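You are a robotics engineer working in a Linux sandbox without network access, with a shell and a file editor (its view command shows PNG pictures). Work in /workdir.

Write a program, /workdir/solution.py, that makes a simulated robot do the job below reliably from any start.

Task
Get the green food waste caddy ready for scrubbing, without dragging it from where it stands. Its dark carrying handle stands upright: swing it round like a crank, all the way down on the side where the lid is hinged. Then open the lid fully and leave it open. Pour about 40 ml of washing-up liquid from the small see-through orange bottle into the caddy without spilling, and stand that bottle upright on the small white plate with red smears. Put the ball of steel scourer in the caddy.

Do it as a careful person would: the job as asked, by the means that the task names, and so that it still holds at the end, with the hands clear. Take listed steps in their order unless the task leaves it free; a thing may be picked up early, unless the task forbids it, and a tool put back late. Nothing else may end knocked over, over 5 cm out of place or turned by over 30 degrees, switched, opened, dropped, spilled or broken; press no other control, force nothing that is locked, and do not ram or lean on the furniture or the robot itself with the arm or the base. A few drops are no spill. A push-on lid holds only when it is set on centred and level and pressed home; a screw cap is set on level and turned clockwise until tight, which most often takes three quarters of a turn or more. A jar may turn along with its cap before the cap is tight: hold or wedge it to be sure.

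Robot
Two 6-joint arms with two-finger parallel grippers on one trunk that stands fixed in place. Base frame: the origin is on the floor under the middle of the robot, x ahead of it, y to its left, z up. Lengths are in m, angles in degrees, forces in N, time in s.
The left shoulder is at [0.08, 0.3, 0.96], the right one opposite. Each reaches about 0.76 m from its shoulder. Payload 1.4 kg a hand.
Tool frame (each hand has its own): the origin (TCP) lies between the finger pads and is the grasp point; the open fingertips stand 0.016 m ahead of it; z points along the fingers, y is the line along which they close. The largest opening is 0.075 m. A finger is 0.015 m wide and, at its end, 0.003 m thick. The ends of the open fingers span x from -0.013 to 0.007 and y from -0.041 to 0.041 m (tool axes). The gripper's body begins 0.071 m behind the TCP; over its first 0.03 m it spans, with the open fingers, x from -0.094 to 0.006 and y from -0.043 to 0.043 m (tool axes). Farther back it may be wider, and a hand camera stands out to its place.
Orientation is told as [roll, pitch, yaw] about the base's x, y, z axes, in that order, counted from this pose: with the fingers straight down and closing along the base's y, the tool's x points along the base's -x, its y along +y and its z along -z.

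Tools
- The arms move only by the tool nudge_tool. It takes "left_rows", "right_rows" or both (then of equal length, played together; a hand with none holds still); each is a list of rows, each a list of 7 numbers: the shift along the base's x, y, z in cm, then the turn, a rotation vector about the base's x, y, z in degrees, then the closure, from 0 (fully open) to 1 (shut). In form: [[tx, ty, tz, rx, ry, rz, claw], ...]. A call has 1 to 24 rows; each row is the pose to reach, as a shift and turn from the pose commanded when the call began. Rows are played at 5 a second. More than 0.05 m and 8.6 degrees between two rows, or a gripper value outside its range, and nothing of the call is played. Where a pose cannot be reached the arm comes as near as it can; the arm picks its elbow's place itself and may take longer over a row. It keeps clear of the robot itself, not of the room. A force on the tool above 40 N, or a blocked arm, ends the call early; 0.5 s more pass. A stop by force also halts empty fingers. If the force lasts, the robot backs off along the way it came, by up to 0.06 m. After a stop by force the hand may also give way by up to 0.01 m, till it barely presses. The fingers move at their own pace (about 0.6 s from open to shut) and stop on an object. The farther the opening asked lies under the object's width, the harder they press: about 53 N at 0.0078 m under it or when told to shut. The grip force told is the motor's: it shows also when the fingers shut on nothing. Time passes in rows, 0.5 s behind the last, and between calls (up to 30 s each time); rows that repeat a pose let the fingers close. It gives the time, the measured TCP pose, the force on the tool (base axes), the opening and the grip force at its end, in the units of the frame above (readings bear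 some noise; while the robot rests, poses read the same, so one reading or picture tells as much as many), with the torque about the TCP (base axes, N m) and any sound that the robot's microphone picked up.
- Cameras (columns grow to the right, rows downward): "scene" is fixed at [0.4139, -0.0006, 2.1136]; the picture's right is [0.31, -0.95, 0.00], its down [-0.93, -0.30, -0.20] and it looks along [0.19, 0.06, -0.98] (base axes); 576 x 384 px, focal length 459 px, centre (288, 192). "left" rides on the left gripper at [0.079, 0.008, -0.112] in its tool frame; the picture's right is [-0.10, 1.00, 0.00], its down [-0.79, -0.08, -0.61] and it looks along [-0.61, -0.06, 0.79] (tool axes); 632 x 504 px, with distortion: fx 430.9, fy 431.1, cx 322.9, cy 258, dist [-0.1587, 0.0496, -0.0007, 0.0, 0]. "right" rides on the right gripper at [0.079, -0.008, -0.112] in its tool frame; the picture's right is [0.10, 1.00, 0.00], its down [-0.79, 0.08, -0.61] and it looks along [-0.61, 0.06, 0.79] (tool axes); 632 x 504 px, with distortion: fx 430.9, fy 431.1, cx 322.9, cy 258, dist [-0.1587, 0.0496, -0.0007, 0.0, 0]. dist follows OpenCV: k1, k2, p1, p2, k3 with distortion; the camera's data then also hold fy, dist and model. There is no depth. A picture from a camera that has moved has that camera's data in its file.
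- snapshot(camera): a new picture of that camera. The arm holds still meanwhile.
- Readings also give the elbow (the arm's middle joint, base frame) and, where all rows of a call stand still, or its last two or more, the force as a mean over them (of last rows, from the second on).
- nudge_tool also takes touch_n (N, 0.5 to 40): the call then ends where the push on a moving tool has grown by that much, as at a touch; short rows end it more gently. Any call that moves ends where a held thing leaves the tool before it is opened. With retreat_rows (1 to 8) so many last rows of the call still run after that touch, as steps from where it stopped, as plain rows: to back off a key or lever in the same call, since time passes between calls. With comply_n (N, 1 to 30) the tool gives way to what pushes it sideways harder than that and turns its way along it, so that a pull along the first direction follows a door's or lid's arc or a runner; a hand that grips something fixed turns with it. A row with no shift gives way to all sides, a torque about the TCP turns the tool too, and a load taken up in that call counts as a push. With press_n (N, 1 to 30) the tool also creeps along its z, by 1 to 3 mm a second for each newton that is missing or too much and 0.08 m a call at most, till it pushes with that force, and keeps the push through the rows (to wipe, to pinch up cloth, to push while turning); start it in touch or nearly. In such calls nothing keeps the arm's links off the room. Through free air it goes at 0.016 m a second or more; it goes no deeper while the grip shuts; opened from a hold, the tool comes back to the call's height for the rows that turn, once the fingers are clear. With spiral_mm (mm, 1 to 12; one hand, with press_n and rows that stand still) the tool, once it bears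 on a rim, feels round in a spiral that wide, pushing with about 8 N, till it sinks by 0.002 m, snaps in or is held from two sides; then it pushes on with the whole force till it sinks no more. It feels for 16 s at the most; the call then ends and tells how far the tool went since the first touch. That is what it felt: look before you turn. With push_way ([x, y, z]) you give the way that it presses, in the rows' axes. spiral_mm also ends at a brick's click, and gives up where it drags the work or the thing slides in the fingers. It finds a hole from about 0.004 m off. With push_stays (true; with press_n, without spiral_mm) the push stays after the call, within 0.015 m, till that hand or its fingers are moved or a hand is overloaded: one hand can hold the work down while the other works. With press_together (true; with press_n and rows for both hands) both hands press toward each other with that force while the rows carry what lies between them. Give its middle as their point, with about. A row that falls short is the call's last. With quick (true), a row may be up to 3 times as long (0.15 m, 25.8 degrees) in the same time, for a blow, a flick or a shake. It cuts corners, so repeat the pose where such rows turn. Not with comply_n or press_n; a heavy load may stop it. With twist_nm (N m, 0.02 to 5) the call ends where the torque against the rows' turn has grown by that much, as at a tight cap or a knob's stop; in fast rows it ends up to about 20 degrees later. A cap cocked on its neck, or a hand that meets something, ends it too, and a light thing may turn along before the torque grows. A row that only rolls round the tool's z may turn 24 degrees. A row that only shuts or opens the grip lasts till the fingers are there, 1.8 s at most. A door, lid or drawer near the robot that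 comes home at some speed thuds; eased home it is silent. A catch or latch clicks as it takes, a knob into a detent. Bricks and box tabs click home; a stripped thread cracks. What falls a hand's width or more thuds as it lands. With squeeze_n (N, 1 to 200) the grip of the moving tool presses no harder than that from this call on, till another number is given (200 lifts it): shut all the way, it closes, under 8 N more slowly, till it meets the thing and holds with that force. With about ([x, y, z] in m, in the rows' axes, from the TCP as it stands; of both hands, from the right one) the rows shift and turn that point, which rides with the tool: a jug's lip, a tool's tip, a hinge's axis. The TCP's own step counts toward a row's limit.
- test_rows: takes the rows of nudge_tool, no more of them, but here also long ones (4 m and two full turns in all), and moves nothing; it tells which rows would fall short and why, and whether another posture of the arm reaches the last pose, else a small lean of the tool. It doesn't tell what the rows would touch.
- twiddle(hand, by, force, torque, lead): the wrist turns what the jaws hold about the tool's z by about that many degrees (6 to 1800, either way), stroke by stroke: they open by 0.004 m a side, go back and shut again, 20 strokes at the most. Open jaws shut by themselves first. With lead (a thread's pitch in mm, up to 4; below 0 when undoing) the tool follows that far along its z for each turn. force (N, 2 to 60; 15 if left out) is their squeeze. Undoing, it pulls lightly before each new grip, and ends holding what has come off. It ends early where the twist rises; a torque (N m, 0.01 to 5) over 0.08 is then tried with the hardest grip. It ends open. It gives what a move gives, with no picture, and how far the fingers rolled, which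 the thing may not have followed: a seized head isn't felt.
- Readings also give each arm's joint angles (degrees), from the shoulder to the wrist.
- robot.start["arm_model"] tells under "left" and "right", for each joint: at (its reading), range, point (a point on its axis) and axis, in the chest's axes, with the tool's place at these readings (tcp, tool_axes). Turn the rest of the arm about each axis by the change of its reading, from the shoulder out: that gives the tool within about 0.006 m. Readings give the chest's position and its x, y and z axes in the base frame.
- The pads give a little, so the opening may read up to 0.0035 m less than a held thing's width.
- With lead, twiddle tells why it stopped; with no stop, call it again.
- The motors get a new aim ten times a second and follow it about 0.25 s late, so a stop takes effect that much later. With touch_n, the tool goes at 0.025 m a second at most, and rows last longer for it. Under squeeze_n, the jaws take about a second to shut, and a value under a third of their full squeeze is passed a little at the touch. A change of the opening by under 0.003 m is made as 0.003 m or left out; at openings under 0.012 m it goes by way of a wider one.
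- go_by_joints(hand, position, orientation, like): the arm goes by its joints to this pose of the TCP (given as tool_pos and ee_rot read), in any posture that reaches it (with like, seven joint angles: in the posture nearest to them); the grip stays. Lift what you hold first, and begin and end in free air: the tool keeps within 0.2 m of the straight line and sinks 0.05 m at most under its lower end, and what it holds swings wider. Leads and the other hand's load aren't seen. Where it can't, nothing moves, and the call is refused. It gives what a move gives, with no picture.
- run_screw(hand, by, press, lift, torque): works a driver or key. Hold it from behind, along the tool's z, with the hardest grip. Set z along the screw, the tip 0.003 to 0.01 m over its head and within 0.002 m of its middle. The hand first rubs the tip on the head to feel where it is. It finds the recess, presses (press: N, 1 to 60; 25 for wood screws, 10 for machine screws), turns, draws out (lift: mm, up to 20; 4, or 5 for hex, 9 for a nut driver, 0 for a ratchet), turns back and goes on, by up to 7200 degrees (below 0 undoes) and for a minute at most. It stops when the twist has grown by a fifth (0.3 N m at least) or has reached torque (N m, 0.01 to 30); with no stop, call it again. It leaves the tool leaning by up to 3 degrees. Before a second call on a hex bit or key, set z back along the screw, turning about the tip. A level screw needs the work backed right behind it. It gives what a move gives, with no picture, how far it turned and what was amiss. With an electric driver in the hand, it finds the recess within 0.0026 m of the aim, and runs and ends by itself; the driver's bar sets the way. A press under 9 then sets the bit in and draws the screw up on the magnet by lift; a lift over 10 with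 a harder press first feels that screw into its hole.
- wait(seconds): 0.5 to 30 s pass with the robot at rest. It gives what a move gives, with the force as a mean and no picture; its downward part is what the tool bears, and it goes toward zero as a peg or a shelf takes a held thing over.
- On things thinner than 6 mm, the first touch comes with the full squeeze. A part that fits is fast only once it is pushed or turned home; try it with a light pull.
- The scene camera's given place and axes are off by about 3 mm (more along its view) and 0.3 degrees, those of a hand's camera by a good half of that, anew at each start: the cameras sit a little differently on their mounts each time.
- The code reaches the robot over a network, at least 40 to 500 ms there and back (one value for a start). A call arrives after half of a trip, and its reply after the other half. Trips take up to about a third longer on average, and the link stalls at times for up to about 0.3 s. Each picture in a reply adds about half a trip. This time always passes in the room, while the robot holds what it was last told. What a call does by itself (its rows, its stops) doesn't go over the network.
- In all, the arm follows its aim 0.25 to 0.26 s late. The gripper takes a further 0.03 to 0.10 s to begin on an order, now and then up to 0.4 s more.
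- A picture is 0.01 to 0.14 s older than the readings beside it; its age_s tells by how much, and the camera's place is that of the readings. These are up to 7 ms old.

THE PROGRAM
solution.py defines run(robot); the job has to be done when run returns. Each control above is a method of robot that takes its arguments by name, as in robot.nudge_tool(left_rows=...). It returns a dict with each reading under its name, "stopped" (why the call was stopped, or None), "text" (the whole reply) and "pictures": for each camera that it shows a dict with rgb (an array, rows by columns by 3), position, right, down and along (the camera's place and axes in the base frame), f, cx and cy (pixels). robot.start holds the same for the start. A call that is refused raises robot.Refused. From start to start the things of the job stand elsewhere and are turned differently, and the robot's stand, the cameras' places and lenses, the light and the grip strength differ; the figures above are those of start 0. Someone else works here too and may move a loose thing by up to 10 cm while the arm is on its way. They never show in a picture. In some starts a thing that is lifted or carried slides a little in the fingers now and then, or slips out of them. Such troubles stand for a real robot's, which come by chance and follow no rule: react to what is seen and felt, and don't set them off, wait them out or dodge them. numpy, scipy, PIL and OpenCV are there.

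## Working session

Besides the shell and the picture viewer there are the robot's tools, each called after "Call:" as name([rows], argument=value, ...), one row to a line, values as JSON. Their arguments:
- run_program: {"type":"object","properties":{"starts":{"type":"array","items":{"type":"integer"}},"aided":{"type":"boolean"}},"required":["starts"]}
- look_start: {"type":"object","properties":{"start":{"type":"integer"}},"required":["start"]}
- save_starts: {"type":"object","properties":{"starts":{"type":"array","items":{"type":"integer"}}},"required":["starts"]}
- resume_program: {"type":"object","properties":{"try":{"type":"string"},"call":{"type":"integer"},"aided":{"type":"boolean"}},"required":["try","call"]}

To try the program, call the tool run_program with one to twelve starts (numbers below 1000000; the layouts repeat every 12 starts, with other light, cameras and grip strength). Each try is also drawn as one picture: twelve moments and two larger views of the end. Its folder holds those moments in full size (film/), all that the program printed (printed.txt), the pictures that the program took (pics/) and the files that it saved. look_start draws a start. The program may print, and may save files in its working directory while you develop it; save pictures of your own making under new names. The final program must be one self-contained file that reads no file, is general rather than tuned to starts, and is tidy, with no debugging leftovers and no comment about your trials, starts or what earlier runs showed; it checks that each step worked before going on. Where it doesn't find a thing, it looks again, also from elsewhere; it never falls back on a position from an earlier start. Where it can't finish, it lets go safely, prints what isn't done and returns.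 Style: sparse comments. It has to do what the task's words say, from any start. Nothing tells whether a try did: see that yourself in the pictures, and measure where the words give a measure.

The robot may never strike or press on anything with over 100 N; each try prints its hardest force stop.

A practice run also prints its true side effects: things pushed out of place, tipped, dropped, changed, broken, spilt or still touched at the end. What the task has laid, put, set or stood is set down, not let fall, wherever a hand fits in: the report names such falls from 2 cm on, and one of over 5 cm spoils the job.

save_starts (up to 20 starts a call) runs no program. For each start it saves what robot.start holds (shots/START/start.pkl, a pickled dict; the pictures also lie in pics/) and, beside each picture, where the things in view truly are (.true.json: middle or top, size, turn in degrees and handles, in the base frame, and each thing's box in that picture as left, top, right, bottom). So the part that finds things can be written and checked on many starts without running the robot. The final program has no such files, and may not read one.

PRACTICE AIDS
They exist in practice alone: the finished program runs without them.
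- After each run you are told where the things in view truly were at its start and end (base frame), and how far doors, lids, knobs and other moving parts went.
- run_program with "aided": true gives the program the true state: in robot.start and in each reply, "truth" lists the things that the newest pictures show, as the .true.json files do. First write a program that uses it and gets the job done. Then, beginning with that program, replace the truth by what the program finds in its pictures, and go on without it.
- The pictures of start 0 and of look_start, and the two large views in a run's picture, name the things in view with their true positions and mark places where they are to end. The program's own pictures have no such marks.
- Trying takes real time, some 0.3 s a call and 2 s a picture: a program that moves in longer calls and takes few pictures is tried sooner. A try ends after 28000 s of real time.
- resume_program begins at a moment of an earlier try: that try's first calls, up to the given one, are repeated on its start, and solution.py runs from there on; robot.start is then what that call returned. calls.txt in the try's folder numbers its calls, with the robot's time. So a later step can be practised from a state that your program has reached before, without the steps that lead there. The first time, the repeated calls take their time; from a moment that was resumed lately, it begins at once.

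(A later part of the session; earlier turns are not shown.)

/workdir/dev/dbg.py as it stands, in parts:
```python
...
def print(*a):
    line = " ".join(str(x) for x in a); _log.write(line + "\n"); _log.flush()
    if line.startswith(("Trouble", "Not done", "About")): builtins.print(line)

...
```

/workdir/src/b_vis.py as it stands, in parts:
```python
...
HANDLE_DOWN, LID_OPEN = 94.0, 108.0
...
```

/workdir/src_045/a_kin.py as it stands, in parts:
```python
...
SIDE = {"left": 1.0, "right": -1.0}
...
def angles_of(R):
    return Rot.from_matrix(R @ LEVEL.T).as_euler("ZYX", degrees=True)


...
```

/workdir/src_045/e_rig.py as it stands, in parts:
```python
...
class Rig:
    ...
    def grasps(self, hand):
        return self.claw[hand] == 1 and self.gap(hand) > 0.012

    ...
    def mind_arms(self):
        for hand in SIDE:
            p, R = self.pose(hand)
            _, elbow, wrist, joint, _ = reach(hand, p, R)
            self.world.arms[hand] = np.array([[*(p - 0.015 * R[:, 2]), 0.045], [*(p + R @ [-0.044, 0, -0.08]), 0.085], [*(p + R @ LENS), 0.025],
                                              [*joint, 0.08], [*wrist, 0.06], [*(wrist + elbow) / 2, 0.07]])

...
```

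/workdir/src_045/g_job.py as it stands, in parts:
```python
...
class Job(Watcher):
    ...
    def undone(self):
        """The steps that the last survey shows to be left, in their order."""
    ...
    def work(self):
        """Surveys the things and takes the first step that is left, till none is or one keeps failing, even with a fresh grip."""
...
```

```bash
cd /workdir; sed -n 180,222p runs/045_start131/calls.txt; echo; grep -n "" runs/045_start122/calls.txt | sed -n 1,400p | awk 'NR>230' | head -120; cat src/e_rig.py
```

```text
180 309.0 s nudge_tool
181 309.4 s snapshot
182 311.7 s nudge_tool
183 315.1 s nudge_tool
184 315.5 s snapshot
185 319.0 s nudge_tool
186 320.5 s wait
187 320.9 s snapshot
188 322.2 s snapshot
189 324.3 s snapshot
190 325.0 s snapshot
191 327.5 s nudge_tool
192 327.9 s snapshot
193 330.2 s nudge_tool
194 333.7 s nudge_tool
195 334.0 s snapshot
196 337.6 s nudge_tool
197 339.1 s wait
198 339.5 s snapshot
199 340.9 s snapshot
200 343.1 s snapshot
201 343.8 s snapshot
202 346.3 s nudge_tool
203 346.8 s snapshot
204 349.1 s nudge_tool
205 352.6 s nudge_tool
206 353.0 s snapshot
207 356.5 s nudge_tool
208 357.9 s wait
209 358.3 s snapshot
210 359.9 s snapshot
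211 362.0 s snapshot
212 362.8 s snapshot
213 365.3 s nudge_tool
214 365.6 s snapshot
215 368.0 s nudge_tool
216 371.5 s nudge_tool
217 371.8 s snapshot
218 375.3 s nudge_tool
219 376.7 s wait
220 377.2 s snapshot
221 378.4 s snapshot
222 380.2 s snapshot

231:231 323.4 s nudge_tool
232:232 323.5 s snapshot
233:233 324.7 s nudge_tool
234:234 327.3 s nudge_tool
235:235 328.3 s nudge_tool
236:236 330.9 s nudge_tool
237:237 334.8 s nudge_tool
238:238 334.8 s snapshot
239:239 334.9 s snapshot
240:240 337.7 s nudge_tool
241:241 338.8 s wait
242:242 338.8 s snapshot
243:243 340.5 s nudge_tool
244:244 343.9 s nudge_tool
245:245 343.9 s snapshot
246:246 345.2 s snapshot
247:247 345.4 s snapshot
248:248 348.5 s nudge_tool
249:249 348.5 s snapshot
250:250 351.4 s nudge_tool
251:251 355.5 s nudge_tool
252:252 355.5 s snapshot
253:253 359.4 s nudge_tool
254:254 360.6 s wait
255:255 360.7 s snapshot
256:256 361.6 s snapshot
257:257 362.9 s snapshot
258:258 363.1 s snapshot
259:259 366.1 s nudge_tool
260:260 366.2 s snapshot
261:261 369.0 s nudge_tool
262:262 372.9 s nudge_tool
263:263 373.0 s snapshot
264:264 376.8 s nudge_tool
265:265 377.9 s wait
266:266 378.0 s snapshot
267:267 378.8 s snapshot
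268:268 380.3 s snapshot
269:269 380.5 s snapshot
270:270 383.5 s nudge_tool
271:271 383.5 s snapshot
272:272 386.3 s nudge_tool
273:273 390.5 s nudge_tool
274:274 390.5 s snapshot
275:275 394.6 s nudge_tool
276:276 395.7 s wait
277:277 395.9 s snapshot
278:278 396.6 s snapshot
279:279 397.9 s snapshot
280:280 398.2 s snapshot
281:281 401.2 s nudge_tool
282:282 401.2 s snapshot
283:283 404.1 s nudge_tool
284:284 408.1 s nudge_tool
285:285 408.1 s snapshot
286:286 411.9 s nudge_tool
287:287 413.1 s wait
288:288 413.1 s snapshot
289:289 413.8 s snapshot
290:290 415.1 s snapshot
291:291 415.4 s snapshot
292:292 418.4 s nudge_tool
293:293 418.4 s snapshot
294:294 421.3 s nudge_tool
295:295 425.2 s nudge_tool
296:296 425.3 s snapshot
297:297 429.3 s nudge_tool
298:298 430.4 s wait
299:299 430.5 s snapshot
300:300 431.3 s snapshot
301:301 432.7 s snapshot
302:302 432.9 s snapshot
303:303 436.1 s nudge_tool
304:304 436.1 s snapshot
305:305 438.9 s nudge_tool
306:306 443.1 s nudge_tool
307:307 443.1 s snapshot
308:308 447.2 s nudge_tool
309:309 448.4 s wait
310:310 448.4 s snapshot
311:311 449.2 s snapshot
312:312 450.5 s snapshot
313:313 450.7 s snapshot
314:314 453.7 s nudge_tool
315:315 453.8 s snapshot
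316:316 456.6 s nudge_tool
317:317 460.5 s nudge_tool
318:318 460.5 s snapshot
319:319 464.6 s nudge_tool
320:320 465.8 s wait
321:321 465.9 s snapshot
322:322 466.6 s snapshot
323:323 467.8 s snapshot


# ---------------------------------------------------------------- motion

ARM_DOUBT = np.diag(np.square([0.5, 0.6, 0.8, 2.6, 1.5, 2.3, 0.005, 0.005, 0.002]))
POSE_DOUBT = np.diag(np.square([0.004, 0.004, 0.004, 0.9, 0.9, 0.9]))
GIVE = np.array([26, 26, 26, 215, 215, 1300])
BOTTLE_WEIGHT = 3.4


class Rig:
    """Moves the hands to true poses.

    A hand lies off its reading by the `bias` of its joints, learnt from pictures, and by a `local` rest that holds for
    the place where it is; `slack` is how it trails its command.
    """

    def __init__(self, robot):
        self.robot, self.now = robot, robot.start
        self.world = World()
        self.cmd = {hand: self.read(hand) for hand in SIDE}
        self.claw = {hand: 0.0 for hand in SIDE}
        self.bias = {hand: np.zeros(9) for hand in SIDE}
        self.doubt = {hand: ARM_DOUBT for hand in SIDE}
        self.local = {hand: np.zeros(6) for hand in SIDE}
        self.slack = {hand: np.zeros(6) for hand in SIDE}
        self.push = {hand: np.zeros(3) for hand in SIDE}
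        self.mount, self.holds = {}, {}
        self.parked, self.sighted = set(), set()

    def read(self, hand):
        R = Rot.from_euler("xyz", self.now[hand + "_ee_rot"], degrees=True).as_matrix() @ np.diag([-1.0, 1, -1])
        return np.array(self.now[hand + "_tool_pos"], float), R

    def error(self, hand, p, R):
        return levers(hand, p, R) @ self.bias[hand] + self.local[hand]

    def true_pose(self, hand, p, R):
        error = self.error(hand, p, R)
        return p + error[:3], spin(error[3:]) @ R

    def pose(self, hand):
        return self.true_pose(hand, *self.read(hand))

    def gap(self, hand):
        return float(self.now[hand + "_finger_gap"])

    def grasps(self, hand):
        return self.claw[hand] == 1 and self.gap(hand) > 0.012

    def balls(self, hand):
        if hand in self.holds:
            return self.holds[hand].balls(hand)
        return (scourer_balls if self.grasps(hand) else hand_balls)(hand, self.gap(hand))

    def wait(self, seconds):
        self.now = self.robot.wait(seconds=float(np.clip(seconds, 0.5, 30)))

    def picture(self, camera):
        pic = self.robot.snapshot(camera=camera)["pictures"][camera]
        if camera == "scene":
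            return View(pic)
        if camera not in self.mount:
            self.mount[camera] = mount_of(hand_view(pic, camera, self.gap(camera), 0, lambda *pose: pose), self.gap(camera))
        return hand_view(pic, camera, self.gap(camera), self.mount[camera], lambda *pose: self.true_pose(camera, *pose))

    def pose_doubt(self, hand):
        L = levers(hand, *self.read(hand))
        return L @ self.doubt[hand] @ L.T + POSE_DOUBT

    def correct(self, hand, view, fit):
        """Takes a fit of something whose place is known as a measure of where the hand truly is."""
        (p, R), (p0, R0) = view.tool, view.read
        turn = spin(-fit.x[3:6])
        error = np.r_[p - turn @ fit.x[:3] - p0, rotvec(turn @ R @ R0.T)]
        L = levers(hand, p0, R0)
        if hand not in self.sighted:
            gain = self.doubt[hand] @ L.T @ np.linalg.inv(L @ self.doubt[hand] @ L.T + POSE_DOUBT + fit.doubt[:6, :6])
            self.bias[hand] = self.bias[hand] + gain @ (error - L @ self.bias[hand])
            self.doubt[hand] = 0.95 * (self.doubt[hand] - gain @ L @ self.doubt[hand]) + 0.05 * ARM_DOUBT
            self.sighted.add(hand)
        self.local[hand] = error - L @ self.bias[hand]

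    def sag(self, hand, p, R):
        """How the joints give under the bottle's weight, or the push that the hand is to exert."""
        L = levers(hand, p, R)[:, :6]
        return -L @ (GIVE * ((self.push[hand] + BOTTLE_WEIGHT * UP * (hand in self.holds)) @ L[:3]))

    def command_for(self, hand, p, R):
        """The command for a true pose; if that is out of reach, the hand leans about its fingertips, or swivels a bottle about its lip."""
        error = self.error(hand, p, R)
        off = self.slack[hand] - self.sag(hand, p, R) - self.error(hand, p - error[:3], spin(-error[3:]) @ R)
        p, R = p + off[:3], spin(off[3:]) @ R
        if reach(hand, p, R)[0] > 0.7:
            return p, R
        point, steps = (self.holds[hand].lip, [0.0015] * 3 + [0.2, 0.2, 1]) if hand in self.holds else (0.016 * UP, [0.0003] * 3 + [1] * 3)
        tries = np.random.default_rng(0).normal(size=(3000, 6)) * np.linspace(0.1, 8, 3000)[:, None]
        Rs = spin(tries[:, 3:] * steps[3:]) @ R
        ps = p + (R - Rs) @ point + tries[:, :3] * steps[:3]
        k = np.argmin(np.linalg.norm(tries, axis=1) + 30 * np.maximum(0.7 - reach(hand, ps, Rs)[0], 0))
        return ps[k], Rs[k]

    def play(self, rows, **options):
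        """Plays commanded poses; False if the robot stopped early. It then commands the pose of that moment, which a load sinks below."""
        for first in range(0, len(next(iter(rows.values()))), 24):
            args = {}
            for hand, poses in rows.items():
                p0, R0 = self.cmd[hand]
                part = poses[first:first + 24]
                args[hand + "_rows"] = [[*map(float, 100 * (p - p0)), *map(float, rotvec(R @ R0.T)), self.claw[hand]] for p, R in part]
                self.cmd[hand] = part[-1]
            self.now = self.robot.nudge_tool(**args, **options)
            if self.now["stopped"] or "out of reach" in self.now["text"]:
                for hand in rows:
                    p, R = self.read(hand)
                    sag = self.sag(hand, p, R) * (hand in self.holds and self.grasps(hand) and "touch_n" not in options)
                    self.cmd[hand], self.slack[hand] = (p - sag[:3], spin(-sag[3:]) @ R), np.zeros(6)
                return False
        return True

    def follow(self, paths, step=0.02, turn=6.0, **options):
        """Takes the hands through true poses, in rows of at most `step` m and `turn` degrees."""
        goals = {hand: [self.cmd[hand]] + [self.command_for(hand, p, R) for p, R in poses] for hand, poses in paths.items()}
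        legs = {hand: np.array([np.r_[b[0] - a[0], rotvec(b[1] @ a[1].T)] for a, b in zip(g, g[1:])]) for hand, g in goals.items()}
        effort = np.max([np.maximum(np.linalg.norm(d[:, :3], axis=1) / step, np.linalg.norm(d[:, 3:], axis=1) / turn) for d in legs.values()], 0)
        done = np.r_[0, np.cumsum(effort + 1e-6)]
        at = np.interp(np.linspace(0, done[-1], int(done[-1]) + 2)[1:], done, np.arange(len(done)))
        leg = np.minimum(at.astype(int), len(effort) - 1)
        self.parked -= set(paths)
        return self.play({hand: [(goals[hand][k][0] + f * legs[hand][k, :3], spin(f * legs[hand][k, 3:]) @ goals[hand][k][1])
                                 for k, f in zip(leg, at - leg)] for hand in paths}, **options)

    def move(self, paths, **options):
        if not self.follow(paths, **options):
            raise Failed("a move was stopped: %s" % (self.now["stopped"] or "out of reach"))

    def settle(self, goals, point=(0, 0, 0.016), within=0.001, tries=3):
        """Takes up the slack till a point of each hand is where it should be; hands that press together share their miss along the push."""
        for _ in range(tries):
            poses, late = {hand: self.pose(hand) for hand in goals}, {}
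            misses = {hand: p - poses[hand][0] + (R - poses[hand][1]) @ point for hand, (p, R) in goals.items()}
            for hand, (p, R) in goals.items():
                way, turn = unit(self.push[hand]), rotvec(R @ poses[hand][1].T)
                miss = misses[hand] + (np.mean(list(misses.values()), 0) - misses[hand]) @ way * way
                turn = turn * 0.7 * (np.linalg.norm(turn) > 2 and not way.any())
                if np.linalg.norm(miss) > within or turn.any():
                    self.slack[hand] += np.r_[np.clip(miss, -0.012, 0.012), np.clip(turn, -3, 3)]
                    self.slack[hand] = np.clip(self.slack[hand], -np.repeat([0.03, 6], 3), np.repeat([0.03, 6], 3))
                    late[hand] = [(p, R)]
            if not late:
                return
            self.move(late, step=0.01)

    def ease(self, hand, pose):
        """Drops the slack of those joints that turn back on the way to a pose, since their friction then works the other way."""
        p, R = self.pose(hand)
        L = levers(hand, p, R)[:, :6]
        way, slack = np.linalg.lstsq(L, np.c_[np.r_[pose[0] - p, rotvec(pose[1] @ R.T)], self.slack[hand]], rcond=None)[0].T
        self.slack[hand] -= L @ (np.clip(slack, -1, 1) * (way * slack < 0))

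    def goto(self, hand, pose, step=0.015, **options):
        self.move({hand: [pose]}, step=step)
        self.settle({hand: pose}, **options)

    def grip(self, hand, gap, force=None):
        self.claw[hand] = float(1 - gap / OPEN)
        self.play({hand: [self.cmd[hand]] * 3}, **({"squeeze_n": force} if force else {}))

    def mind_arms(self):
        for hand in SIDE:
            p, R = self.pose(hand)
            _, elbow, wrist, joint, _ = reach(hand, p, R)
            self.world.arms[hand] = np.array([[*(p - 0.015 * R[:, 2]), 0.045], [*(p + R @ [-0.044, 0, -0.08]), 0.085], [*(p + R @ LENS), 0.025],
                                              [*joint, 0.08], [*wrist, 0.06], [*(wrist + elbow) / 2, 0.07]])

    def travel(self, hand, goal):
        self.mind_arms()
        balls, hold = self.balls(hand), self.holds.get(hand)
        p, R = self.pose(hand)
        if self.world.lack(hand, p[None, None], R[None, None], balls, want=0.02)[0, 0] > 1:
            self.move({hand: escape_plan(self.world, hand, p, R, balls).poses()}, step=0.012)
        start = self.pose(hand)
        path = route(self.world, hand, start, goal, balls, hold)
        carried = self.slack[hand] - self.local[hand]
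        self.local[hand], self.slack[hand] = np.zeros(6), np.zeros(6)
        self.sighted.discard(hand)
        fade = np.linspace(1, 0, len(path))[:, None] ** 2 * carried
        self.move({hand: [(p + off[:3], spin(off[3:]) @ R) for (p, R), off in zip(path, fade)]}, step=0.022 if hold else 0.035, turn=5.0 if hold else 7.0)

    def rest_pose(self, hand):
        if hand in self.holds:
            return self.holds[hand].tool(np.array([0.38, 0.42 * SIDE[hand], 1.05]), spin(15 * SIDE[hand] * UP))
        return np.array([0.24, 0.3 * SIDE[hand], 1.13]), aim([-25 * SIDE[hand], 47, 0])

    def park(self, *hands):
        for hand in hands:
            if hand not in self.parked:
                self.travel(hand, self.rest_pose(hand))
                self.parked.add(hand)
        self.mind_arms()

    def rise(self):
        """Up from beside the counter's edge to the rest poses."""
        paths = {}
        for hand in SIDE:
            x, y, z = self.read(hand)[0]
            paths[hand] = [(np.array([min(x, 0.29), y, max(z, 1.0)]), aim([0, 85, 0])), self.rest_pose(hand)]
        self.move(paths, step=0.03, turn=7.0)
        self.parked = set(SIDE)
        self.mind_arms()
```

View /workdir/runs/045_start131/film.png

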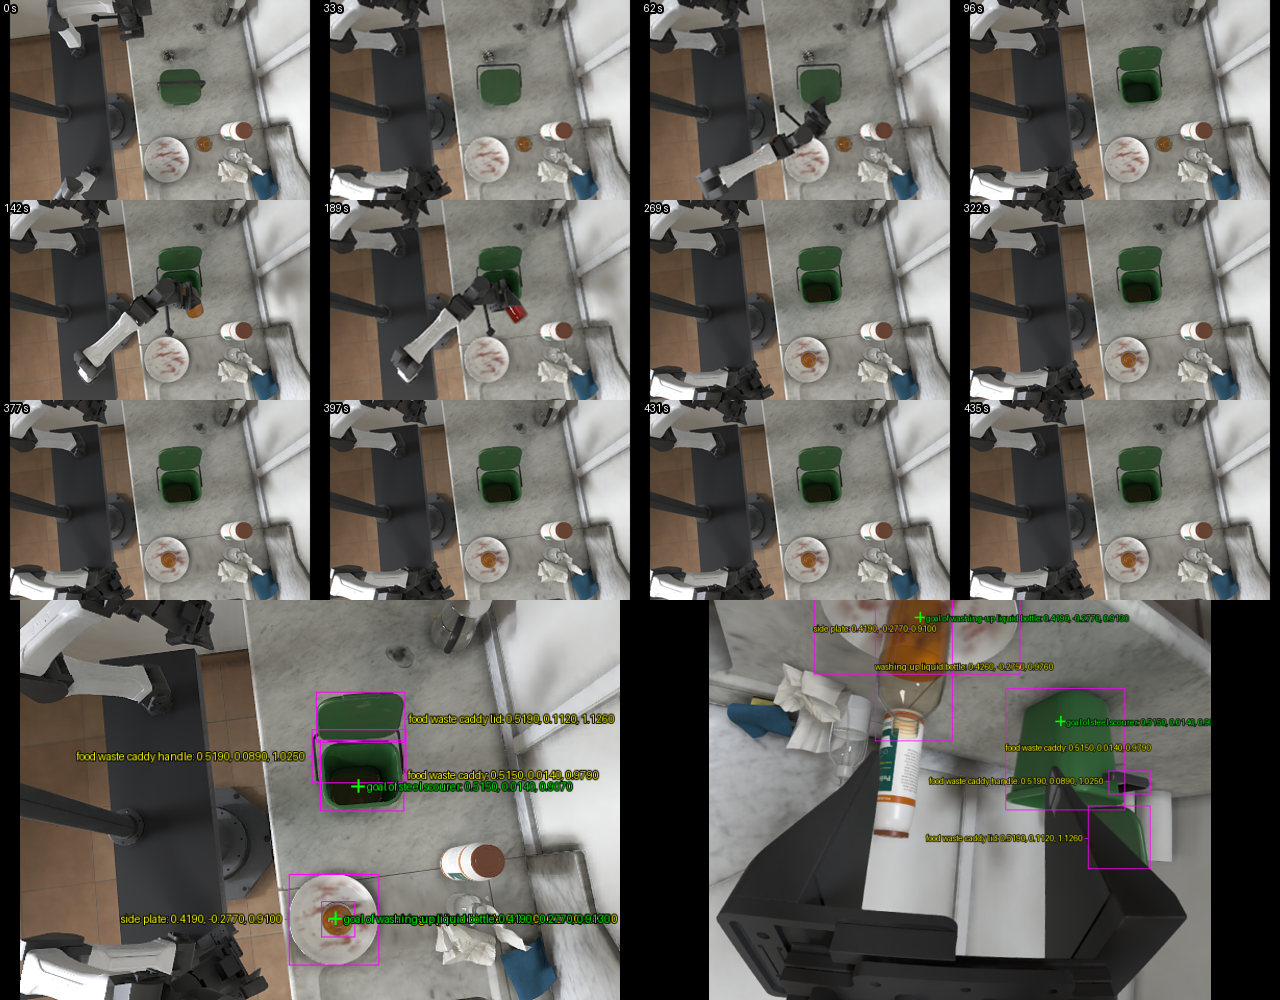

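```bash
cd /workdir; sed -n 150,182p runs/045_start131/calls.txt; python3 dev/mont.py 3 0.65 runs/045_start131/pics/{185_scene,186_left,189_left,192_left,202_scene,205_scene}.png; cat src/d_ways.py | sed -n '/def scourer_balls/,/^$/p;/def pick_plan/,/^def free_spot/p' | head -150
```

```text
150 255.8 s nudge_tool
151 257.3 s nudge_tool
152 258.4 s nudge_tool
153 261.2 s nudge_tool
154 262.7 s nudge_tool
155 265.8 s nudge_tool
156 266.1 s snapshot
157 268.6 s nudge_tool
158 268.9 s snapshot
159 271.1 s snapshot
160 273.4 s nudge_tool
161 276.2 s nudge_tool
162 276.5 s snapshot
163 278.2 s nudge_tool
164 279.3 s nudge_tool
165 279.6 s snapshot
166 281.3 s nudge_tool
167 282.4 s nudge_tool
168 283.5 s nudge_tool
169 287.0 s nudge_tool
170 288.2 s nudge_tool
171 291.1 s nudge_tool
172 296.1 s nudge_tool
173 297.4 s wait
174 297.8 s snapshot
175 301.4 s nudge_tool
176 303.5 s nudge_tool
177 303.8 s snapshot
178 305.9 s snapshot
179 306.5 s snapshot
180 309.0 s nudge_tool
181 309.4 s snapshot
182 311.7 s nudge_tool
def pick_plan(world, hand, at):
    """The open hand comes down on the scourer along its fingers."""
    def way(x):
        R = aim(vec(x[:, :1] + np.zeros(4), x[:, 1:2], 0))
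        p = at + 0.008 * UP - (R[..., 2] + x[:, 2, None, None] * -UP) * np.array([0.075, 0.035, 0, 0])[:, None] + vec(0, 0, [0, 0, 0, 0.03])
        return p, R, 0, np.abs(x[:, 1] - 60) / 100 + np.abs(x[:, 2]) / 5

    return Plan(world, hand, way, [-85, 35, -0.5], [85, 80, 0.5], hand_balls(hand, OPEN), near={"counter": -0.004, "scourer": -0.004}, want=0.024)


def scourer_balls(hand, gap):
def scourer_balls(hand, gap):
    return np.vstack([hand_balls(hand, gap), [0.002, 0, 0.008, 0.031]])
    return np.vstack([hand_balls(hand, gap), [0.002, 0, 0.008, 0.031]])



def drop_plan(world, hand):
    """The scourer is taken as deep into the caddy as the hand can go."""
    def way(x):
        R = aim(x[:, None, :3] + np.zeros((3, 1)))
        p = world.place(x[:, None, 3:6]) + np.array([1, 0.5, 0])[:, None] * (0.045 * UP - x[:, 6, None, None] * R[..., 2])
        return p - 0.008 * R[..., 2], R, 0, 10 * (x[:, 5] - 0.12) + 10 * np.hypot(x[:, 3], x[:, 4]) + np.abs(x[:, 2]) / 300

    return cheapest(Plan(world, hand, way, [-85, -20, lo, -0.025, -0.015, 0.12, 0], [85, 80, hi, 0.025, 0.015, 0.26, 0.06],
                         scourer_balls(hand, OPEN), near={"body": 0.016}, want=0.024) for lo, hi in ((-100, -30), (-30, 30), (30, 100)))


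def view_plan(world, hand, target, distance):
    """A pose whose camera has the target in free sight, under the fingertips."""
    def way(x):
        R = aim(vec(x[:, :1], x[:, 1:2], 0))
        ray = aim(vec(x[:, :1], x[:, 1:2] - 37.7 + 16, 0))[..., 2]
        return target - x[:, 2, None, None] * ray - apply(R, LENS), R, 0, (np.abs(x[:, 0] + 40 * SIDE[hand]) + np.abs(x[:, 1] - 58)) / 100 + 3 * x[:, 2]

    return Plan(world, hand, way, [-85, 30, distance], [85, 75, distance + 0.15], hand_balls(hand, OPEN), want=0.05)


def escape_plan(world, hand, p, R, balls, liked=0.0):
    """A short straight move out of a tight place."""
    def way(x):
        return p + x[:, None] * np.linspace(0.25, 1, 4)[:, None], np.broadcast_to(R, (len(x), 4, 3, 3)), 0, 6 * np.linalg.norm(x - liked, axis=1)

    return Plan(world, hand, way, [-0.07, -0.07, -0.02], [0.07, 0.07, 0.07], balls)


def route(world, hand, start, goal, balls, hold=None):
    """Poses from start to goal, round whatever is in the way; a held bottle tilts no more than at either end."""
    ends = np.array([np.r_[p, angles_of(R)] for p, R in (start, goal)])
    t = np.linspace(0, 1, 25)
    bumps = np.maximum(0, 1 - np.abs(3 * t[:, None] - [1, 2]))

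    def poses(x):
        s = ends[0] + t[:, None] * (ends[1] - ends[0]) + bumps @ x.reshape(-1, 2, 6)
        return s[..., :3], aim(s[..., 3:])

    def judge(x):
        p, R = poses(x)
        lack = world.lack(hand, p, R, balls, want=0.036)
        for k, at_end in zip((0, -1), tight):
            lack = lack - at_end * np.maximum(0, 1 - np.linalg.norm(p - p[:, k, None], axis=-1) / 0.08) / 2
        if hold:
            tilt = angle(R @ hold.axes[:, 2], UP)
            lack = np.maximum(lack, (tilt - max(25, tilt[0, 0], tilt[0, -1])) / 6)
        steps = np.linalg.norm(np.diff(p, axis=1), axis=-1)
        detour = np.abs(x.reshape(-1, 2, 6)[..., 3:]).sum((1, 2))
        lack = np.maximum(lack, 0)
        return lack[:, 1:-1].max(1), 0.3 * lack.mean(1) + steps.sum(1) + detour / 1000

    def cost(x):
        lack, length = judge(x)
        return lack + 2 * np.maximum(lack - 0.7, 0) + length

    x = np.zeros(12)
    tight = world.lack(hand, *poses(x[None]), balls, want=0.036)[0, [0, -1]]
    for scale in (0.4, 1, 1):
        if judge(x[None])[0][0] < (0.3 if scale < 1 else 0.7):
            break
        span = scale * np.array(2 * [0.2, 0.2, 0.2, 50, 35, 50])
        x = search(cost, -span, span, x, size=120)[0]
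    if judge(x[None])[0][0] > 1:
        raise Failed("no free way for the %s hand" % hand)
    return list(zip(*(a[0, 1:] for a in poses(x[None]))))
```

View /workdir/m.png

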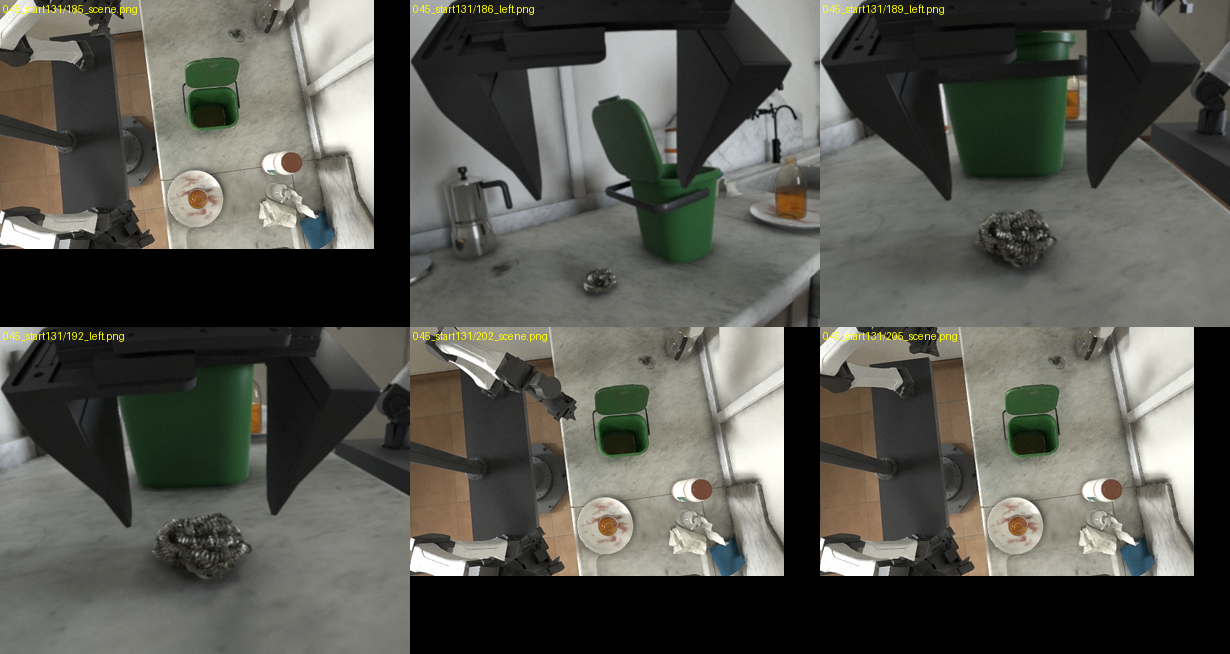

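```bash
cd /workdir; cat dev/dbg.py; cat dev/r9.py; cat build.sh; cat src/f_eye.py
```

```text
from PIL import Image
import time
np.set_printoptions(suppress=True, precision=1, linewidth=220)
MM = np.array([1e3, 1e3, 1e3, 1, 1, 1])
_n = [0]
def save_fit(view, fit, tag):
    im = (255 * (np.clip(view.img, 0, 255) / 255) ** .7).astype(np.uint8)
    if fit is not None and hasattr(fit, "px"):
        for a, k in zip(fit.px, fit.hits): cv2.circle(im, tuple(int(q) for q in np.round(a)), 1, (255, 0, 0) if k > .3 else (0, 0, 255), -1)
    _n[0] += 1
    Image.fromarray(im[::-1, ::-1] if view.covers else im).save("fit%03d_%s.jpg" % (_n[0], tag), quality=88)
_best = best
_last = [None, None]
def best(fits):
    f = _best(fits); _last[0] = f; return f
_pic = Rig.picture
def picture(self, camera):
    _last[1] = _pic(self, camera); return _last[1]
Rig.picture = picture
_sight = Watcher.sight
def sight(self, hand, view, shape, *a, **k):
    if shape is not caddy_shape: shape.__name__ = "bot"
    r = _sight(self, hand, view, shape, *a, **k); f = _last[0]; save_fit(_last[1], f, hand[0] + shape.__name__[:3])
    print("#%d t%.0f %s %s %s sup %.2f n %d surp %.1f x %s own %s sd %s" % (_n[0], self.now["time_s"], hand[0], shape.__name__[:3], "ok" if r else "NO", f.support, len(f.hits), f.surprise, f.x[:6] * MM, f.own * (1e3 if len(f.own) == 1 else 1), 1e3 * np.sqrt(np.diag(f.doubt))[:3]))
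    return r
Watcher.sight = sight
_held = [None]; _hb = held_bottle
def held_bottle(*a):
    _held[0] = _hb(*a); return _held[0]
_gauge = Watcher.gauge
def gauge(self, hand, lean=None):
    try: return _gauge(self, hand, lean)
    finally:
        f = _held[0]; save_fit(_last[1], f, hand[0] + "gau")
        print("#%d t%.0f gauge sup %.2f tcp %s lev %.1f ml %.1f tilt %.1f (thought %.1f) gap %.1f" % (_n[0], self.now["time_s"], f.support, np.r_[1e3 * (f.pivot - f.p) @ f.R, np.degrees(np.arcsin(-f.R[:, 2] @ _last[1].tool[1][:, 2]))], 1e3 * f.own[0], volume(f.own[0], upward(*f.own[1:])), angle(upward(*f.own[1:]), UP), angle(f.R[:, 2], UP), 1e3 * self.gap(hand)))
Watcher.gauge = gauge
_glance = Watcher.glance
def glance(self):
    r = _glance(self)
    print("  glance", {k[:3]: (1e3 * v[:2]).round().astype(int).tolist() for k, v in self.world.things.items() if k not in self.unseen})
    return r
Watcher.glance = glance
_survey = Watcher.survey
def survey(self, *a):
    try: _survey(self, *a)
    finally:
        w = self.world; f = _last[0]; save_fit(_last[1], f, "scene")
        print("#%d t%.0f survey sup %.2f cad %s yaw %.1f own %s" % (_n[0], self.now["time_s"], f.support, 1e3 * w.origin[:2], rotvec(w.axes)[2], f.own))
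Watcher.survey = survey
_cheap = cheapest
def cheapest(plans):
    p = _cheap(plans); return p
_init = Plan.__init__
def init(self, world, hand, way, *a, **k):
    _init(self, world, hand, way, *a, **k); self.name = way.__qualname__.split(".")[0]
    PLANS.append("%s %s %.2f" % (self.name[:-5], hand[0], self.lack))
PLANS = []
Plan.__init__ = init
_travel = Rig.travel
def travel(self, hand, *a, **k):
    if PLANS: print("plans:", "; ".join(PLANS)); PLANS.clear()
    _travel(self, hand, *a, **k)
Rig.travel = travel
_play = Rig.play
def play(self, rows, **o):
    r = _play(self, rows, **o)
    if not r: print("STOP t%.0f" % self.now["time_s"], (self.now["stopped"] or "")[:90], [l for l in self.now["text"].split("\n") if "reach" in l])
    if self.now.get("heard"): print("heard t%.0f" % self.now["time_s"], self.now["heard"])
    return r
Rig.play = play

import builtins
_log = open("log.txt", "w")
_short = []
def print(*a):
    line = " ".join(str(x) for x in a); _log.write(line + "\n"); _log.flush()
    if line.startswith(("Trouble", "Not done", "About")): builtins.print(line)

import pickle, os
_tally = Job.tally
def tally(self, hand, lean=None):
    t, late = self.tipped, self.late
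    r = _tally(self, hand, lean)
    if t: print("round: model %.1f got %.1f ml %.1f brim %.1f late %.1f slid %.1f poured %.1f" % (outflow(t[0], t[2]), t[0] - r[0], t[0], brim_tilt(t[0]), late, 1e3 * np.linalg.norm(self.holds[hand].lip - t[1]), self.poured), "course " + " ".join("%.1f/%.1f" % c for c in t[2]))
    return r
Job.tally = tally
class Spy:
    def __init__(self, robot, job): self.r, self.job, self.n, self.states = robot, job, 0, {}; self.start, self.Refused = robot.start, robot.Refused
    def __getattr__(self, name):
        def call(**k):
            d = {a: b for a, b in self.job.__dict__.items() if a not in ("robot", "now", "world", "holds", "was_green")}
            self.states[self.n + 1] = pickle.dumps((d, self.job.world.__dict__, {h: (v.foot, v.axes, v.level) for h, v in self.job.holds.items()}))
            r = getattr(self.r, name)(**k); self.n += 1
            if name != "snapshot":
                hs = [h for h in SIDE if h + "_rows" in k]
                _calls.write("%d %.1f %s %s\n" % (self.n, r["time_s"], name, " ".join("%s n%d cmd %s %s read %s %s F %s gap %.1f" % (h[0], len(k[h + "_rows"]), (1e3 * self.job.cmd[h][0]).round(), angles_of(self.job.cmd[h][1]), (1e3 * np.array(r[h + "_tool_pos"])).round(), angles_of(Rot.from_euler("xyz", r[h + "_ee_rot"], degrees=True).as_matrix() @ np.diag([-1.0, 1, -1])), r[h + "_contact_force"], 1e3 * r[h + "_finger_gap"]) for h in hs)))
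            else:
                _calls.write("%d snap %s #%d\n" % (self.n, k["camera"], _n[0] + 1))
                for t in r.get("truth") or []:
                    if "caddy" in t["name"]: _calls.write("   true %s %s\n" % (t["name"][:16], {a: b for a, b in t.items() if a not in ("name", "box", "size", "handles")}))
            _calls.flush()
            return r
        return call
_calls = open("moves.txt", "w")
_jinit = Job.__init__
JOBS = []
def jinit(self, robot):
    _jinit(self, robot); self.robot = Spy(robot, self); JOBS.append(self)
Job.__init__ = jinit
def resume(robot, run, call):
    j = Job(robot); j.robot.n = call
    d, w, h = pickle.loads(pickle.load(open("/workdir/runs/%s/states.pkl" % run, "rb"))[call + 1 if RESUME_NEXT else call])
    cmd = pickle.loads(pickle.load(open("/workdir/runs/%s/states.pkl" % run, "rb"))[call])[0]
    j.__dict__.update(d); j.cmd, j.claw = cmd["cmd"], cmd["claw"]; j.world.__dict__.update(w); j.holds = {k: Hold(*v) for k, v in h.items()}
    j.was_green = np.ones((384, 576), np.uint8)
    return j
RESUME_NEXT = False
main = run
def run(robot):
    try: main(robot)
    finally: pickle.dump(JOBS[-1].robot.states, open("states.pkl", "wb"))

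def main(robot):
    job = Job(robot)
    job.attempt(job.rise)
    for _ in range(5):
        job.attempt(job.survey)
        if job.world.lid > 100: break
        job.attempt(job.undone()[0][1])
#!/bin/sh
cd /workdir && cat src/*.py dev/dbg.py "$@" > solution.py && python3 -m py_compile solution.py && echo built


# ---------------------------------------------------------------- keeping track of things

FINDERS = {"plate": find_plate, "bottle": find_bottle, "scourer": find_scourer, "canister": find_canister}
STATES = [(0, 0), (22, 0), (-22, 0), (-HANDLE_DOWN, 0), (HANDLE_DOWN, 0), (HANDLE_DOWN, 72), (HANDLE_DOWN, 90), (HANDLE_DOWN, LID_OPEN)]
PLATE_WELL = 0.007 * UP


class Watcher(Rig):
    def __init__(self, robot):
        super().__init__(robot)
        self.unseen, self.windows, self.was_green = set(FINDERS), {}, None

    def sight(self, hand, view, shape, pose, owns, spread, firm=True):
        """Lays a shape onto a picture of the hand's camera, None if it isn't there; a thing that stands firm corrects the hand's pose."""
        if hand in self.holds:
            hold, (p, R) = self.holds[hand], view.tool
            view.covers.append(p + (hold.foot + np.vstack([ROUND * 0.036, ROUND * 0.036 + 0.12 * UP]) @ hold.axes.T) @ R.T)
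        fresh = hand not in self.sighted
        doubt = block_diag(self.pose_doubt(hand) if fresh else POSE_DOUBT, np.diag(np.square(spread) + 1e-14))
        shifts = [doubt[:, :3] @ way / np.sqrt(way @ doubt[:3, :3] @ way) for way in view.R.T[:2]]
        trials = [(COARSE, 0.0), ((48, 36) + COARSE, 0.0), (FINE, 0.0)] + [(COARSE, k * shift) for k in (1.3, -1.3) for shift in shifts]
        fit = None
        for sigmas, guess in trials if fresh else [(FINE, 0.0), (COARSE, 0.0)]:
            fit = best(filter(None, [fit] + [Fit(view, shape, pose, doubt, sigmas, own, view.tool[0], guess=guess) for own in owns]))
            if firm and fit.support > 0.62:
                break
        if fit.support > (0.42 if fresh else 0.34) and fit.hits.sum() > 20 and fit.surprise < 7:
            if firm:
                self.correct(hand, view, fit)
            return fit

    def sight_caddy(self, hand, handle=1.0, lid=0.0, needed=False):
        """`handle` and `lid` are how far each may be off its supposed angle."""
        world = self.world
        fit = self.sight(hand, self.picture(hand), caddy_shape, (world.origin, world.axes), [(world.handle, world.lid)], (handle, lid))
        if needed and not fit:
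            raise Failed("the caddy is not where it was")
        return fit

    def check_lid(self, hand, lid):
        """The lid must have come along with the hand to that angle, and the caddy must not."""
        world = self.world
        owns = [(world.handle, guess) for guess in (lid, 0, LID_OPEN)]
        fit = self.sight(hand, self.picture(hand), caddy_shape, (world.origin, world.axes), owns, (1, 6), firm=False)
        world.lid = fit.own[1] if fit else lid
        if (world.lid < 2 or np.linalg.norm(fit.x[:2]) > 0.012) if fit else lid < 60:
            raise Failed("the lid did not come along")

    def sight_bottle(self, hand, needed=True):
        view, at = self.picture(hand), self.world.things["bottle"]
        fit = self.sight(hand, view, bottle_seen(view, at), (at, np.eye(3)), [[0.075]], [0.02])
        if needed and not fit:
            raise Failed("the bottle is not where it was")
        return fit

    def check_caddy(self):
        """An arm only hides green: if there is any where the last survey saw none, the caddy has moved."""
        scene = self.picture("scene")
        fresh = np.argwhere(green_mask(scene, 0.16) > self.was_green)[:, ::-1]
        far = 0.24 * scene.f / np.linalg.norm(self.world.origin - scene.at)
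        if (np.linalg.norm(fresh - scene.pixels(self.world.origin + 0.15 * UP), axis=1) < far).sum() > 40:
            raise Failed("the caddy is not where it was")

    def approach(self, hand, pose, lid=0.0):
        """Brings a hand before the caddy and makes sure that it still stands there."""
        self.travel(hand, pose)
        if not self.sight_caddy(hand, lid=lid):
            self.check_caddy()

    def lookouts(self, target):
        """Pictures of a place from the free hands, first from where they rest, then from nearer."""
        hands = [hand for hand in SIDE if not self.grasps(hand)]
        for hand in hands:
            self.park(hand)
            yield self.picture(hand)
        for hand in hands:
            plan = view_plan(self.world, hand, target, 0.3)
            if plan.lack < 1:
                self.travel(hand, plan.poses()[0])
                view = self.picture(hand)
                self.park(hand)
                yield view

    def locate_caddy(self, scene):
        world = self.world

        def state(p, R):
            return best(Fit(scene, caddy_shape, (p, R), [0.005, 0.005, 0, 0, 0, 2, 6, 6], DISTANT, own, p) for own in STATES)

        fit = None if world.origin is None else state(world.origin, world.axes)
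        if not fit or fit.support < 0.6:
            states = [(world.handle, world.lid)] + ([(HANDLE_DOWN, 0), (HANDLE_DOWN, LID_OPEN)] if fit else [])
            ways = find_caddy(scene, states)
            for view in () if ways else self.lookouts(np.array([0.58, 0.03, TOP + 0.1])):
                ways = find_caddy(view, states)
                if ways:
                    break
            if not ways:
                raise Failed("the caddy is not to be seen")
            margin = ways[0].evidence - ways[1].evidence
            if world.origin is None:
                world.origin, world.axes = ways[0].p, ways[0].R
            for view in self.lookouts(ways[0].p + 0.15 * UP) if margin < 7 else ():
                a, b = (Fit(view, way.shape, (way.p, way.R), [0.012] * 3 + [3] * 3, (36,) + COARSE, pivot=view.tool[0]) for way in ways)
                margin += (a.evidence - b.evidence) / 2 * (max(a.support, b.support) > 0.5)
                if abs(margin) > 7:
                    break
            way = ways[int(margin < 0)]
            fit = best(filter(None, [fit, state(way.p, way.R)]))
        if fit.support < 0.52:
            raise Failed("the caddy is not to be seen standing")
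        if np.linalg.norm(fit.p - world.origin) > 0.002 or np.linalg.norm(rotvec(fit.R @ world.axes.T)) > 1:
            world.origin, world.axes = fit.p, fit.R
        world.handle, world.lid = np.clip(fit.own, [-HANDLE_DOWN, 0], [HANDLE_DOWN, LID_OPEN]) * (np.abs(fit.own) > 12)

    def spy(self, name, view, *where):
        """Looks for a loose thing outside the caddy and notes its place."""
        world = self.world
        view.solids = [] if world.origin is None else [world.place(np.vstack(BODY))]
        at = FINDERS[name](view, *where)
        view.solids = []
        if at is not None:
            on_plate = name == "bottle" and np.linalg.norm(at - world.things.get("plate", 0)) < 0.08
            world.things[name] = at + on_plate * PLATE_WELL
        return at is not None

    def glance(self):
        """Notes where the scene camera shows the loose things, and which it doesn't show."""
        scene = self.picture("scene")
        self.unseen = {name for name in FINDERS if name == "bottle" and self.holds or not self.spy(name, scene, *self.windows.get(name, ()))}
        return scene

    def survey(self):
        self.park(*SIDE)
        world, scene = self.world, self.glance()
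        self.was_green = cv2.dilate(green_mask(scene, 0.07), np.ones((5, 5), np.uint8))
        if world.clutter is None:
            world.clutter = world.things.get("bottle")
        self.locate_caddy(scene)
        world.back = max(world.origin[0] + 0.15, -1 if world.clutter is None else world.clutter[0] + 0.1)
        for hand in SIDE:
            if not self.bias[hand].any():
                self.sight_caddy(hand)

    def locate(self, name):
        """The place of a thing; if the last survey missed it, the hands look for it."""
        world = self.world
        target = world.things.get(name, world.origin + [0, 0.22 if name == "scourer" else -0.25, 0])
        if name in self.unseen and not any(self.spy(name, view) for view in self.lookouts(target)):
            raise Failed("the %s is not to be seen" % name)
        return world.things[name]

    def gauge(self, hand, lean=None):
        """Notes how the bottle sits in the hand; gives how much is in it, and the turn that makes its seeming axes the true ones."""
        for least in (0.45, 0.45, 0.35):
            view = self.picture(hand)
            fit, (p, R) = held_bottle(view, self.holds[hand], lean), view.tool
            if fit.support > least:
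                self.holds[hand], up = Hold((fit.p - p) @ R, R.T @ fit.R, fit.own[0]), upward(*fit.own[1:])
                return volume(fit.own[0], up), spin(np.degrees(np.cross(fit.R @ up, UP)))
            self.wait(3)
        raise Failed("the level in the bottle is not to be seen")
```

```bash
cd /workdir; cat src/c_world.py; sed -n '/^def find_scourer/,/^def /p' src/b_vis.py; sed -n '/^class Plan/,/^def fork_plan/p' src/d_ways.py
```

```text
# ---------------------------------------------------------------- clearance and search

TIERS = {"bottle": [(0.034, 0.103), (0.026, 0.114), (0.013, 0.139)], "plate": [(0.1, 0.02)],
         "scourer": [(0.03, 0.025)], "canister": [(0.04, 0.23)]}
FIN = np.array([[x, t, z] for z, back, thick in ((0.016, -0.005, 0.002), (0.006, -0.014, 0.004), (-0.005, -0.023, 0.006),
                                                 (-0.017, -0.033, 0.009), (-0.031, -0.045, 0.015), (-0.044, -0.068, 0.022),
                                                 (-0.057, -0.092, 0.029))
                for x, t in ((0.0065, 0.0), (0.0065, thick), (back, 0.0), (back / 2, thick))]
               + [[x, 0.031, -0.07] for x in (0.0065, -0.027, -0.06, -0.094)])
PALM = np.array([[x, y, -0.079, 0.021] for x in (-0.074, -0.044, -0.014) for y in (-0.036, 0, 0.036)]
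                + [[-0.044, 0, -0.12, 0.036], [0.012, 0, -0.125, 0.012], [0.048, 0, -0.123, 0.012]])
BOTTLE_BALLS = np.array([[0, 0, z, 0.034] for z in (0.034, 0.062, 0.09)] + [[0, 0, 0.128, 0.015]]
                        + [[*(0.03 * heading(a)[:2]), -0.01, 0.004] for a in range(0, 360, 45)])


def hand_balls(hand, gap):
    """Balls (x, y, z, radius) in the tool frame that stand for the hand."""
    fin = np.c_[FIN + [0, gap / 2, 0], np.zeros(len(FIN))]
    return np.vstack([fin, fin * [1, -1, 1, 1], PALM, [0.083, 0.008 * SIDE[hand], -0.117, 0.017]])


def arm_balls(hand, p, R, balls):
    room, elbow, wrist, joint, motor = reach(hand, p, R)
    links = [motor, joint, (joint + wrist) / 2] + [wrist + t * (elbow - wrist) for t in (0, 0.2, 0.4, 0.6, 0.8, 1)]
    points = np.concatenate([p[..., None, :] + balls[:, :3] @ flip(R), np.stack(links, -2)], -2)
    return room, points.astype(np.float32), np.r_[balls[:, 3], np.full(len(links), 0.042)].astype(np.float32)


def slab(a, b):
    return np.minimum(np.maximum(a, b), 0) + np.sqrt(np.maximum(a, 0) ** 2 + np.maximum(b, 0) ** 2)


def rounded(x, y, a, b, r):
    return slab(np.abs(x) - (a - r), np.abs(y) - (b - r)) - r


class World:
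    """What stands on the counter. The caddy's y axis points to its hinge."""

    def __init__(self):
        self.origin, self.axes = None, None
        self.handle, self.lid = 0.0, 0.0
        self.things = {}
        self.back, self.clutter = 1.0, None
        self.arms = {hand: np.zeros((0, 4)) for hand in SIDE}

    def place(self, local):
        return self.origin + np.asarray(local, float) @ self.axes.T

    def distances(self, P, handle=None, lid=None):
        """Signed distances of points from each thing; handle and lid may give an angle for each step of a path."""
        x, y, z = np.moveaxis(P, -1, 0)
        d = {"counter": z - TOP, "room": np.minimum(0.7 - np.abs(y), slab(np.float32(self.back) - x, z - 1.15))}
        for name, at in self.things.items():
            r = np.sqrt((x - float(at[0])) ** 2 + (y - float(at[1])) ** 2)
            d[name] = np.min([slab(r - radius, z - float(at[2] + height)) for radius, height in TIERS[name]], 0)
        if self.origin is None:
            return d
        x, y, z = np.moveaxis((P - self.origin.astype(np.float32)) @ self.axes.astype(np.float32), -1, 0)

        def turned(about, deg):
            a = np.radians(deg, dtype=np.float32)[..., None]
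            v, w = y - float(about[1]), z - float(about[2])
            return v * np.cos(a) - w * np.sin(a), v * np.sin(a) + w * np.cos(a)

        side = rounded(x, y, 0.0762, 0.0635, 0.037)
        wall = side + 0.075 * np.maximum(0.148 - z, 0)
        d["body"] = np.minimum(slab(np.abs(wall + 0.0015) - 0.0015, z - 0.158), slab(np.abs(side - 0.0015) - 0.0045, np.abs(z - 0.153) - 0.005))
        v, w = turned(HINGE, self.lid if lid is None else lid)
        d["lid"] = np.minimum(slab(rounded(x, v + 0.07, 0.0833, 0.0704, 0.04), np.abs(w - 0.006) - 0.006),
                              slab(rounded(x, v + 0.14, 0.034, 0.008, 0.002), np.abs(w - 0.004) - 0.004))
        v, w = turned(PIVOT, self.handle if handle is None else handle)
        d["handle"] = slab(np.maximum(np.abs(rounded(x, w, 0.0916, 0.1013, 0.013)) - 0.0023, -w - 0.008), np.abs(v) - 0.0068)
        return d

    def lack(self, hand, p, R, balls, near=(), want=0.028, **angles):
        """How far each pose falls short of the room it should have: 0 is ample, 1 the least that will do.

        `near` gives, for the things that are worked on, the room that the fingertips need from them.
        """
        room, P, radius = arm_balls(hand, p, R, balls)
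        lack = (10 - room) / 8
        lack = np.where(lack > 1, 1 + np.log(np.maximum(lack, 1)), lack)
        rows = room.min(-1) > min(0, np.quantile(room.min(-1), 0.8)) - 1e-6
        P, behind = P[rows], np.r_[np.maximum(-0.004 - balls[:, 2], 0), np.ones(len(radius) - len(balls))]
        d = self.distances(P, **angles)
        for i, ball in enumerate(self.arms[OTHER[hand]].astype(np.float32)):
            d[i] = np.sqrt(((P - ball[:3]) ** 2).sum(-1)) - ball[3]
        worst = lack[rows]
        for name in d:
            need = np.minimum(near[name] + 0.2 * behind, 0.02) if name in near else np.full(len(radius), want)
            scale = (1 / (0.6 * np.maximum(need, 0) + 0.003)).astype(np.float32)
            worst = np.maximum(worst, (((need + radius).astype(np.float32) - d[name]) * scale).max(-1))
        lack[~rows] += 3
        lack[rows] = worst
        return np.maximum(lack, 0)


def search(cost, lo, hi, start=None, size=300, rounds=8):
    """Random search that narrows in on the least cost within the bounds."""
    rng = np.random.default_rng(search.calls)
    search.calls += 1
    lo, hi = np.array(lo, float), np.array(hi, float)
    x = rng.uniform(lo, hi, (4 * size, len(lo)))
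    if start is not None:
        x[0] = start
    best, scores = x[:0], np.zeros(0)
    for k in range(rounds + 1):
        best, scores = np.vstack([best, x]), np.r_[scores, cost(x)]
        keep = np.argsort(scores)[:max(4, 24 - 3 * k)]
        best, scores = best[keep], scores[keep]
        step = rng.normal(size=(size, len(lo))) * (hi - lo) * 0.12 * 0.75 ** k * (rng.random((size, len(lo))) < 0.6)
        x = np.clip(best[rng.integers(len(best), size=size)] + step, lo, hi)
    return best[0], scores[0]


search.calls = 0


class Plan:
    """The best of a family of paths; `way` maps parameters to poses, a further lack and a dislike."""

    def __init__(self, world, hand, way, lo, hi, balls, start=None, **room):
        def judge(x):
            p, R, more, dislike = way(x)
            lack = np.maximum(world.lack(hand, p, R, balls, **room), more)
            return lack.max(1), 0.3 * lack.mean(1) + dislike

        def cost(x):
            lack, dislike = judge(x)
            return lack + 2 * np.maximum(lack - 0.7, 0) + dislike

        self.hand = hand
        self.x, self.cost = search(cost, lo, hi, start)
        self.lack = judge(self.x[None])[0][0]
        self.p, self.R = (a[0] for a in way(self.x[None])[:2])

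    def poses(self):
        return list(zip(self.p, self.R))


def cheapest(plans):
    return min(plans, key=lambda plan: plan.cost)


def usable(plan, purpose):
    if plan.lack > 1.2:
        raise Failed("there is no room to " + purpose)
    return plan
def find_scourer(view, near=np.array([0.53, 0]), within=np.array([0.23, 0.55])):
    grey = np.log(view.img.mean(2) + 20).astype(np.float32)
    speckle = np.sqrt(np.maximum(cv2.cornerMinEigenVal(grey, 5), 0))
    speckle = cv2.GaussianBlur(np.clip(speckle / 0.13, 0, 1), (0, 0), 0.002 * view.f / (view.at[2] - TOP))
    at, score = blob(view, speckle, TOP + 0.012, 0.017, 0.046, near, within)
    if score > (0.42 if view.covers else 0.56):
        return at - 0.012 * UP


def find_plate(view, *where):
```

```bash
cd /workdir; cat > dev/r10.py <<'E'

def main(robot):
    job = Job(robot)
    job.world.handle, job.world.lid = HANDLE_DOWN, LID_OPEN
    job.poured, job.bottle_stands = 40.0, True
    job.parked = set(SIDE); job.mind_arms()
    job.world.clutter = np.array([0.62, -0.25, 0.9])
    _route = route
    def r2(world, hand, start, goal, balls, hold=None):
        path = _route(world, hand, start, goal, balls, hold)
        if job.grasps(hand): print("route", np.array([p for p, R in path])[::2] * 1e3, np.array([angles_of(R) for p, R in path])[::4])
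        return path
    globals()["route"] = r2
    job.work()
    for what, _ in job.undone(): print("Not done:", what)
E
./build.sh dev/r10.py; grep -n "" runs/045_start122/calls.txt | sed -n 212,243p
```

```text
built
212:212 297.5 s snapshot
213:213 299.6 s wait
214:214 299.7 s snapshot
215:215 303.3 s nudge_tool
216:216 304.5 s nudge_tool
217:217 305.2 s nudge_tool
218:218 306.0 s nudge_tool
219:219 306.8 s nudge_tool
220:220 308.3 s nudge_tool
221:221 309.7 s nudge_tool
222:222 312.2 s nudge_tool
223:223 312.3 s snapshot
224:224 314.4 s nudge_tool
225:225 314.5 s snapshot
226:226 317.7 s nudge_tool
227:227 320.4 s nudge_tool
228:228 320.5 s snapshot
229:229 321.7 s nudge_tool
230:230 322.6 s nudge_tool
231:231 323.4 s nudge_tool
232:232 323.5 s snapshot
233:233 324.7 s nudge_tool
234:234 327.3 s nudge_tool
235:235 328.3 s nudge_tool
236:236 330.9 s nudge_tool
237:237 334.8 s nudge_tool
238:238 334.8 s snapshot
239:239 334.9 s snapshot
240:240 337.7 s nudge_tool
241:241 338.8 s wait
242:242 338.8 s snapshot
243:243 340.5 s nudge_tool
```

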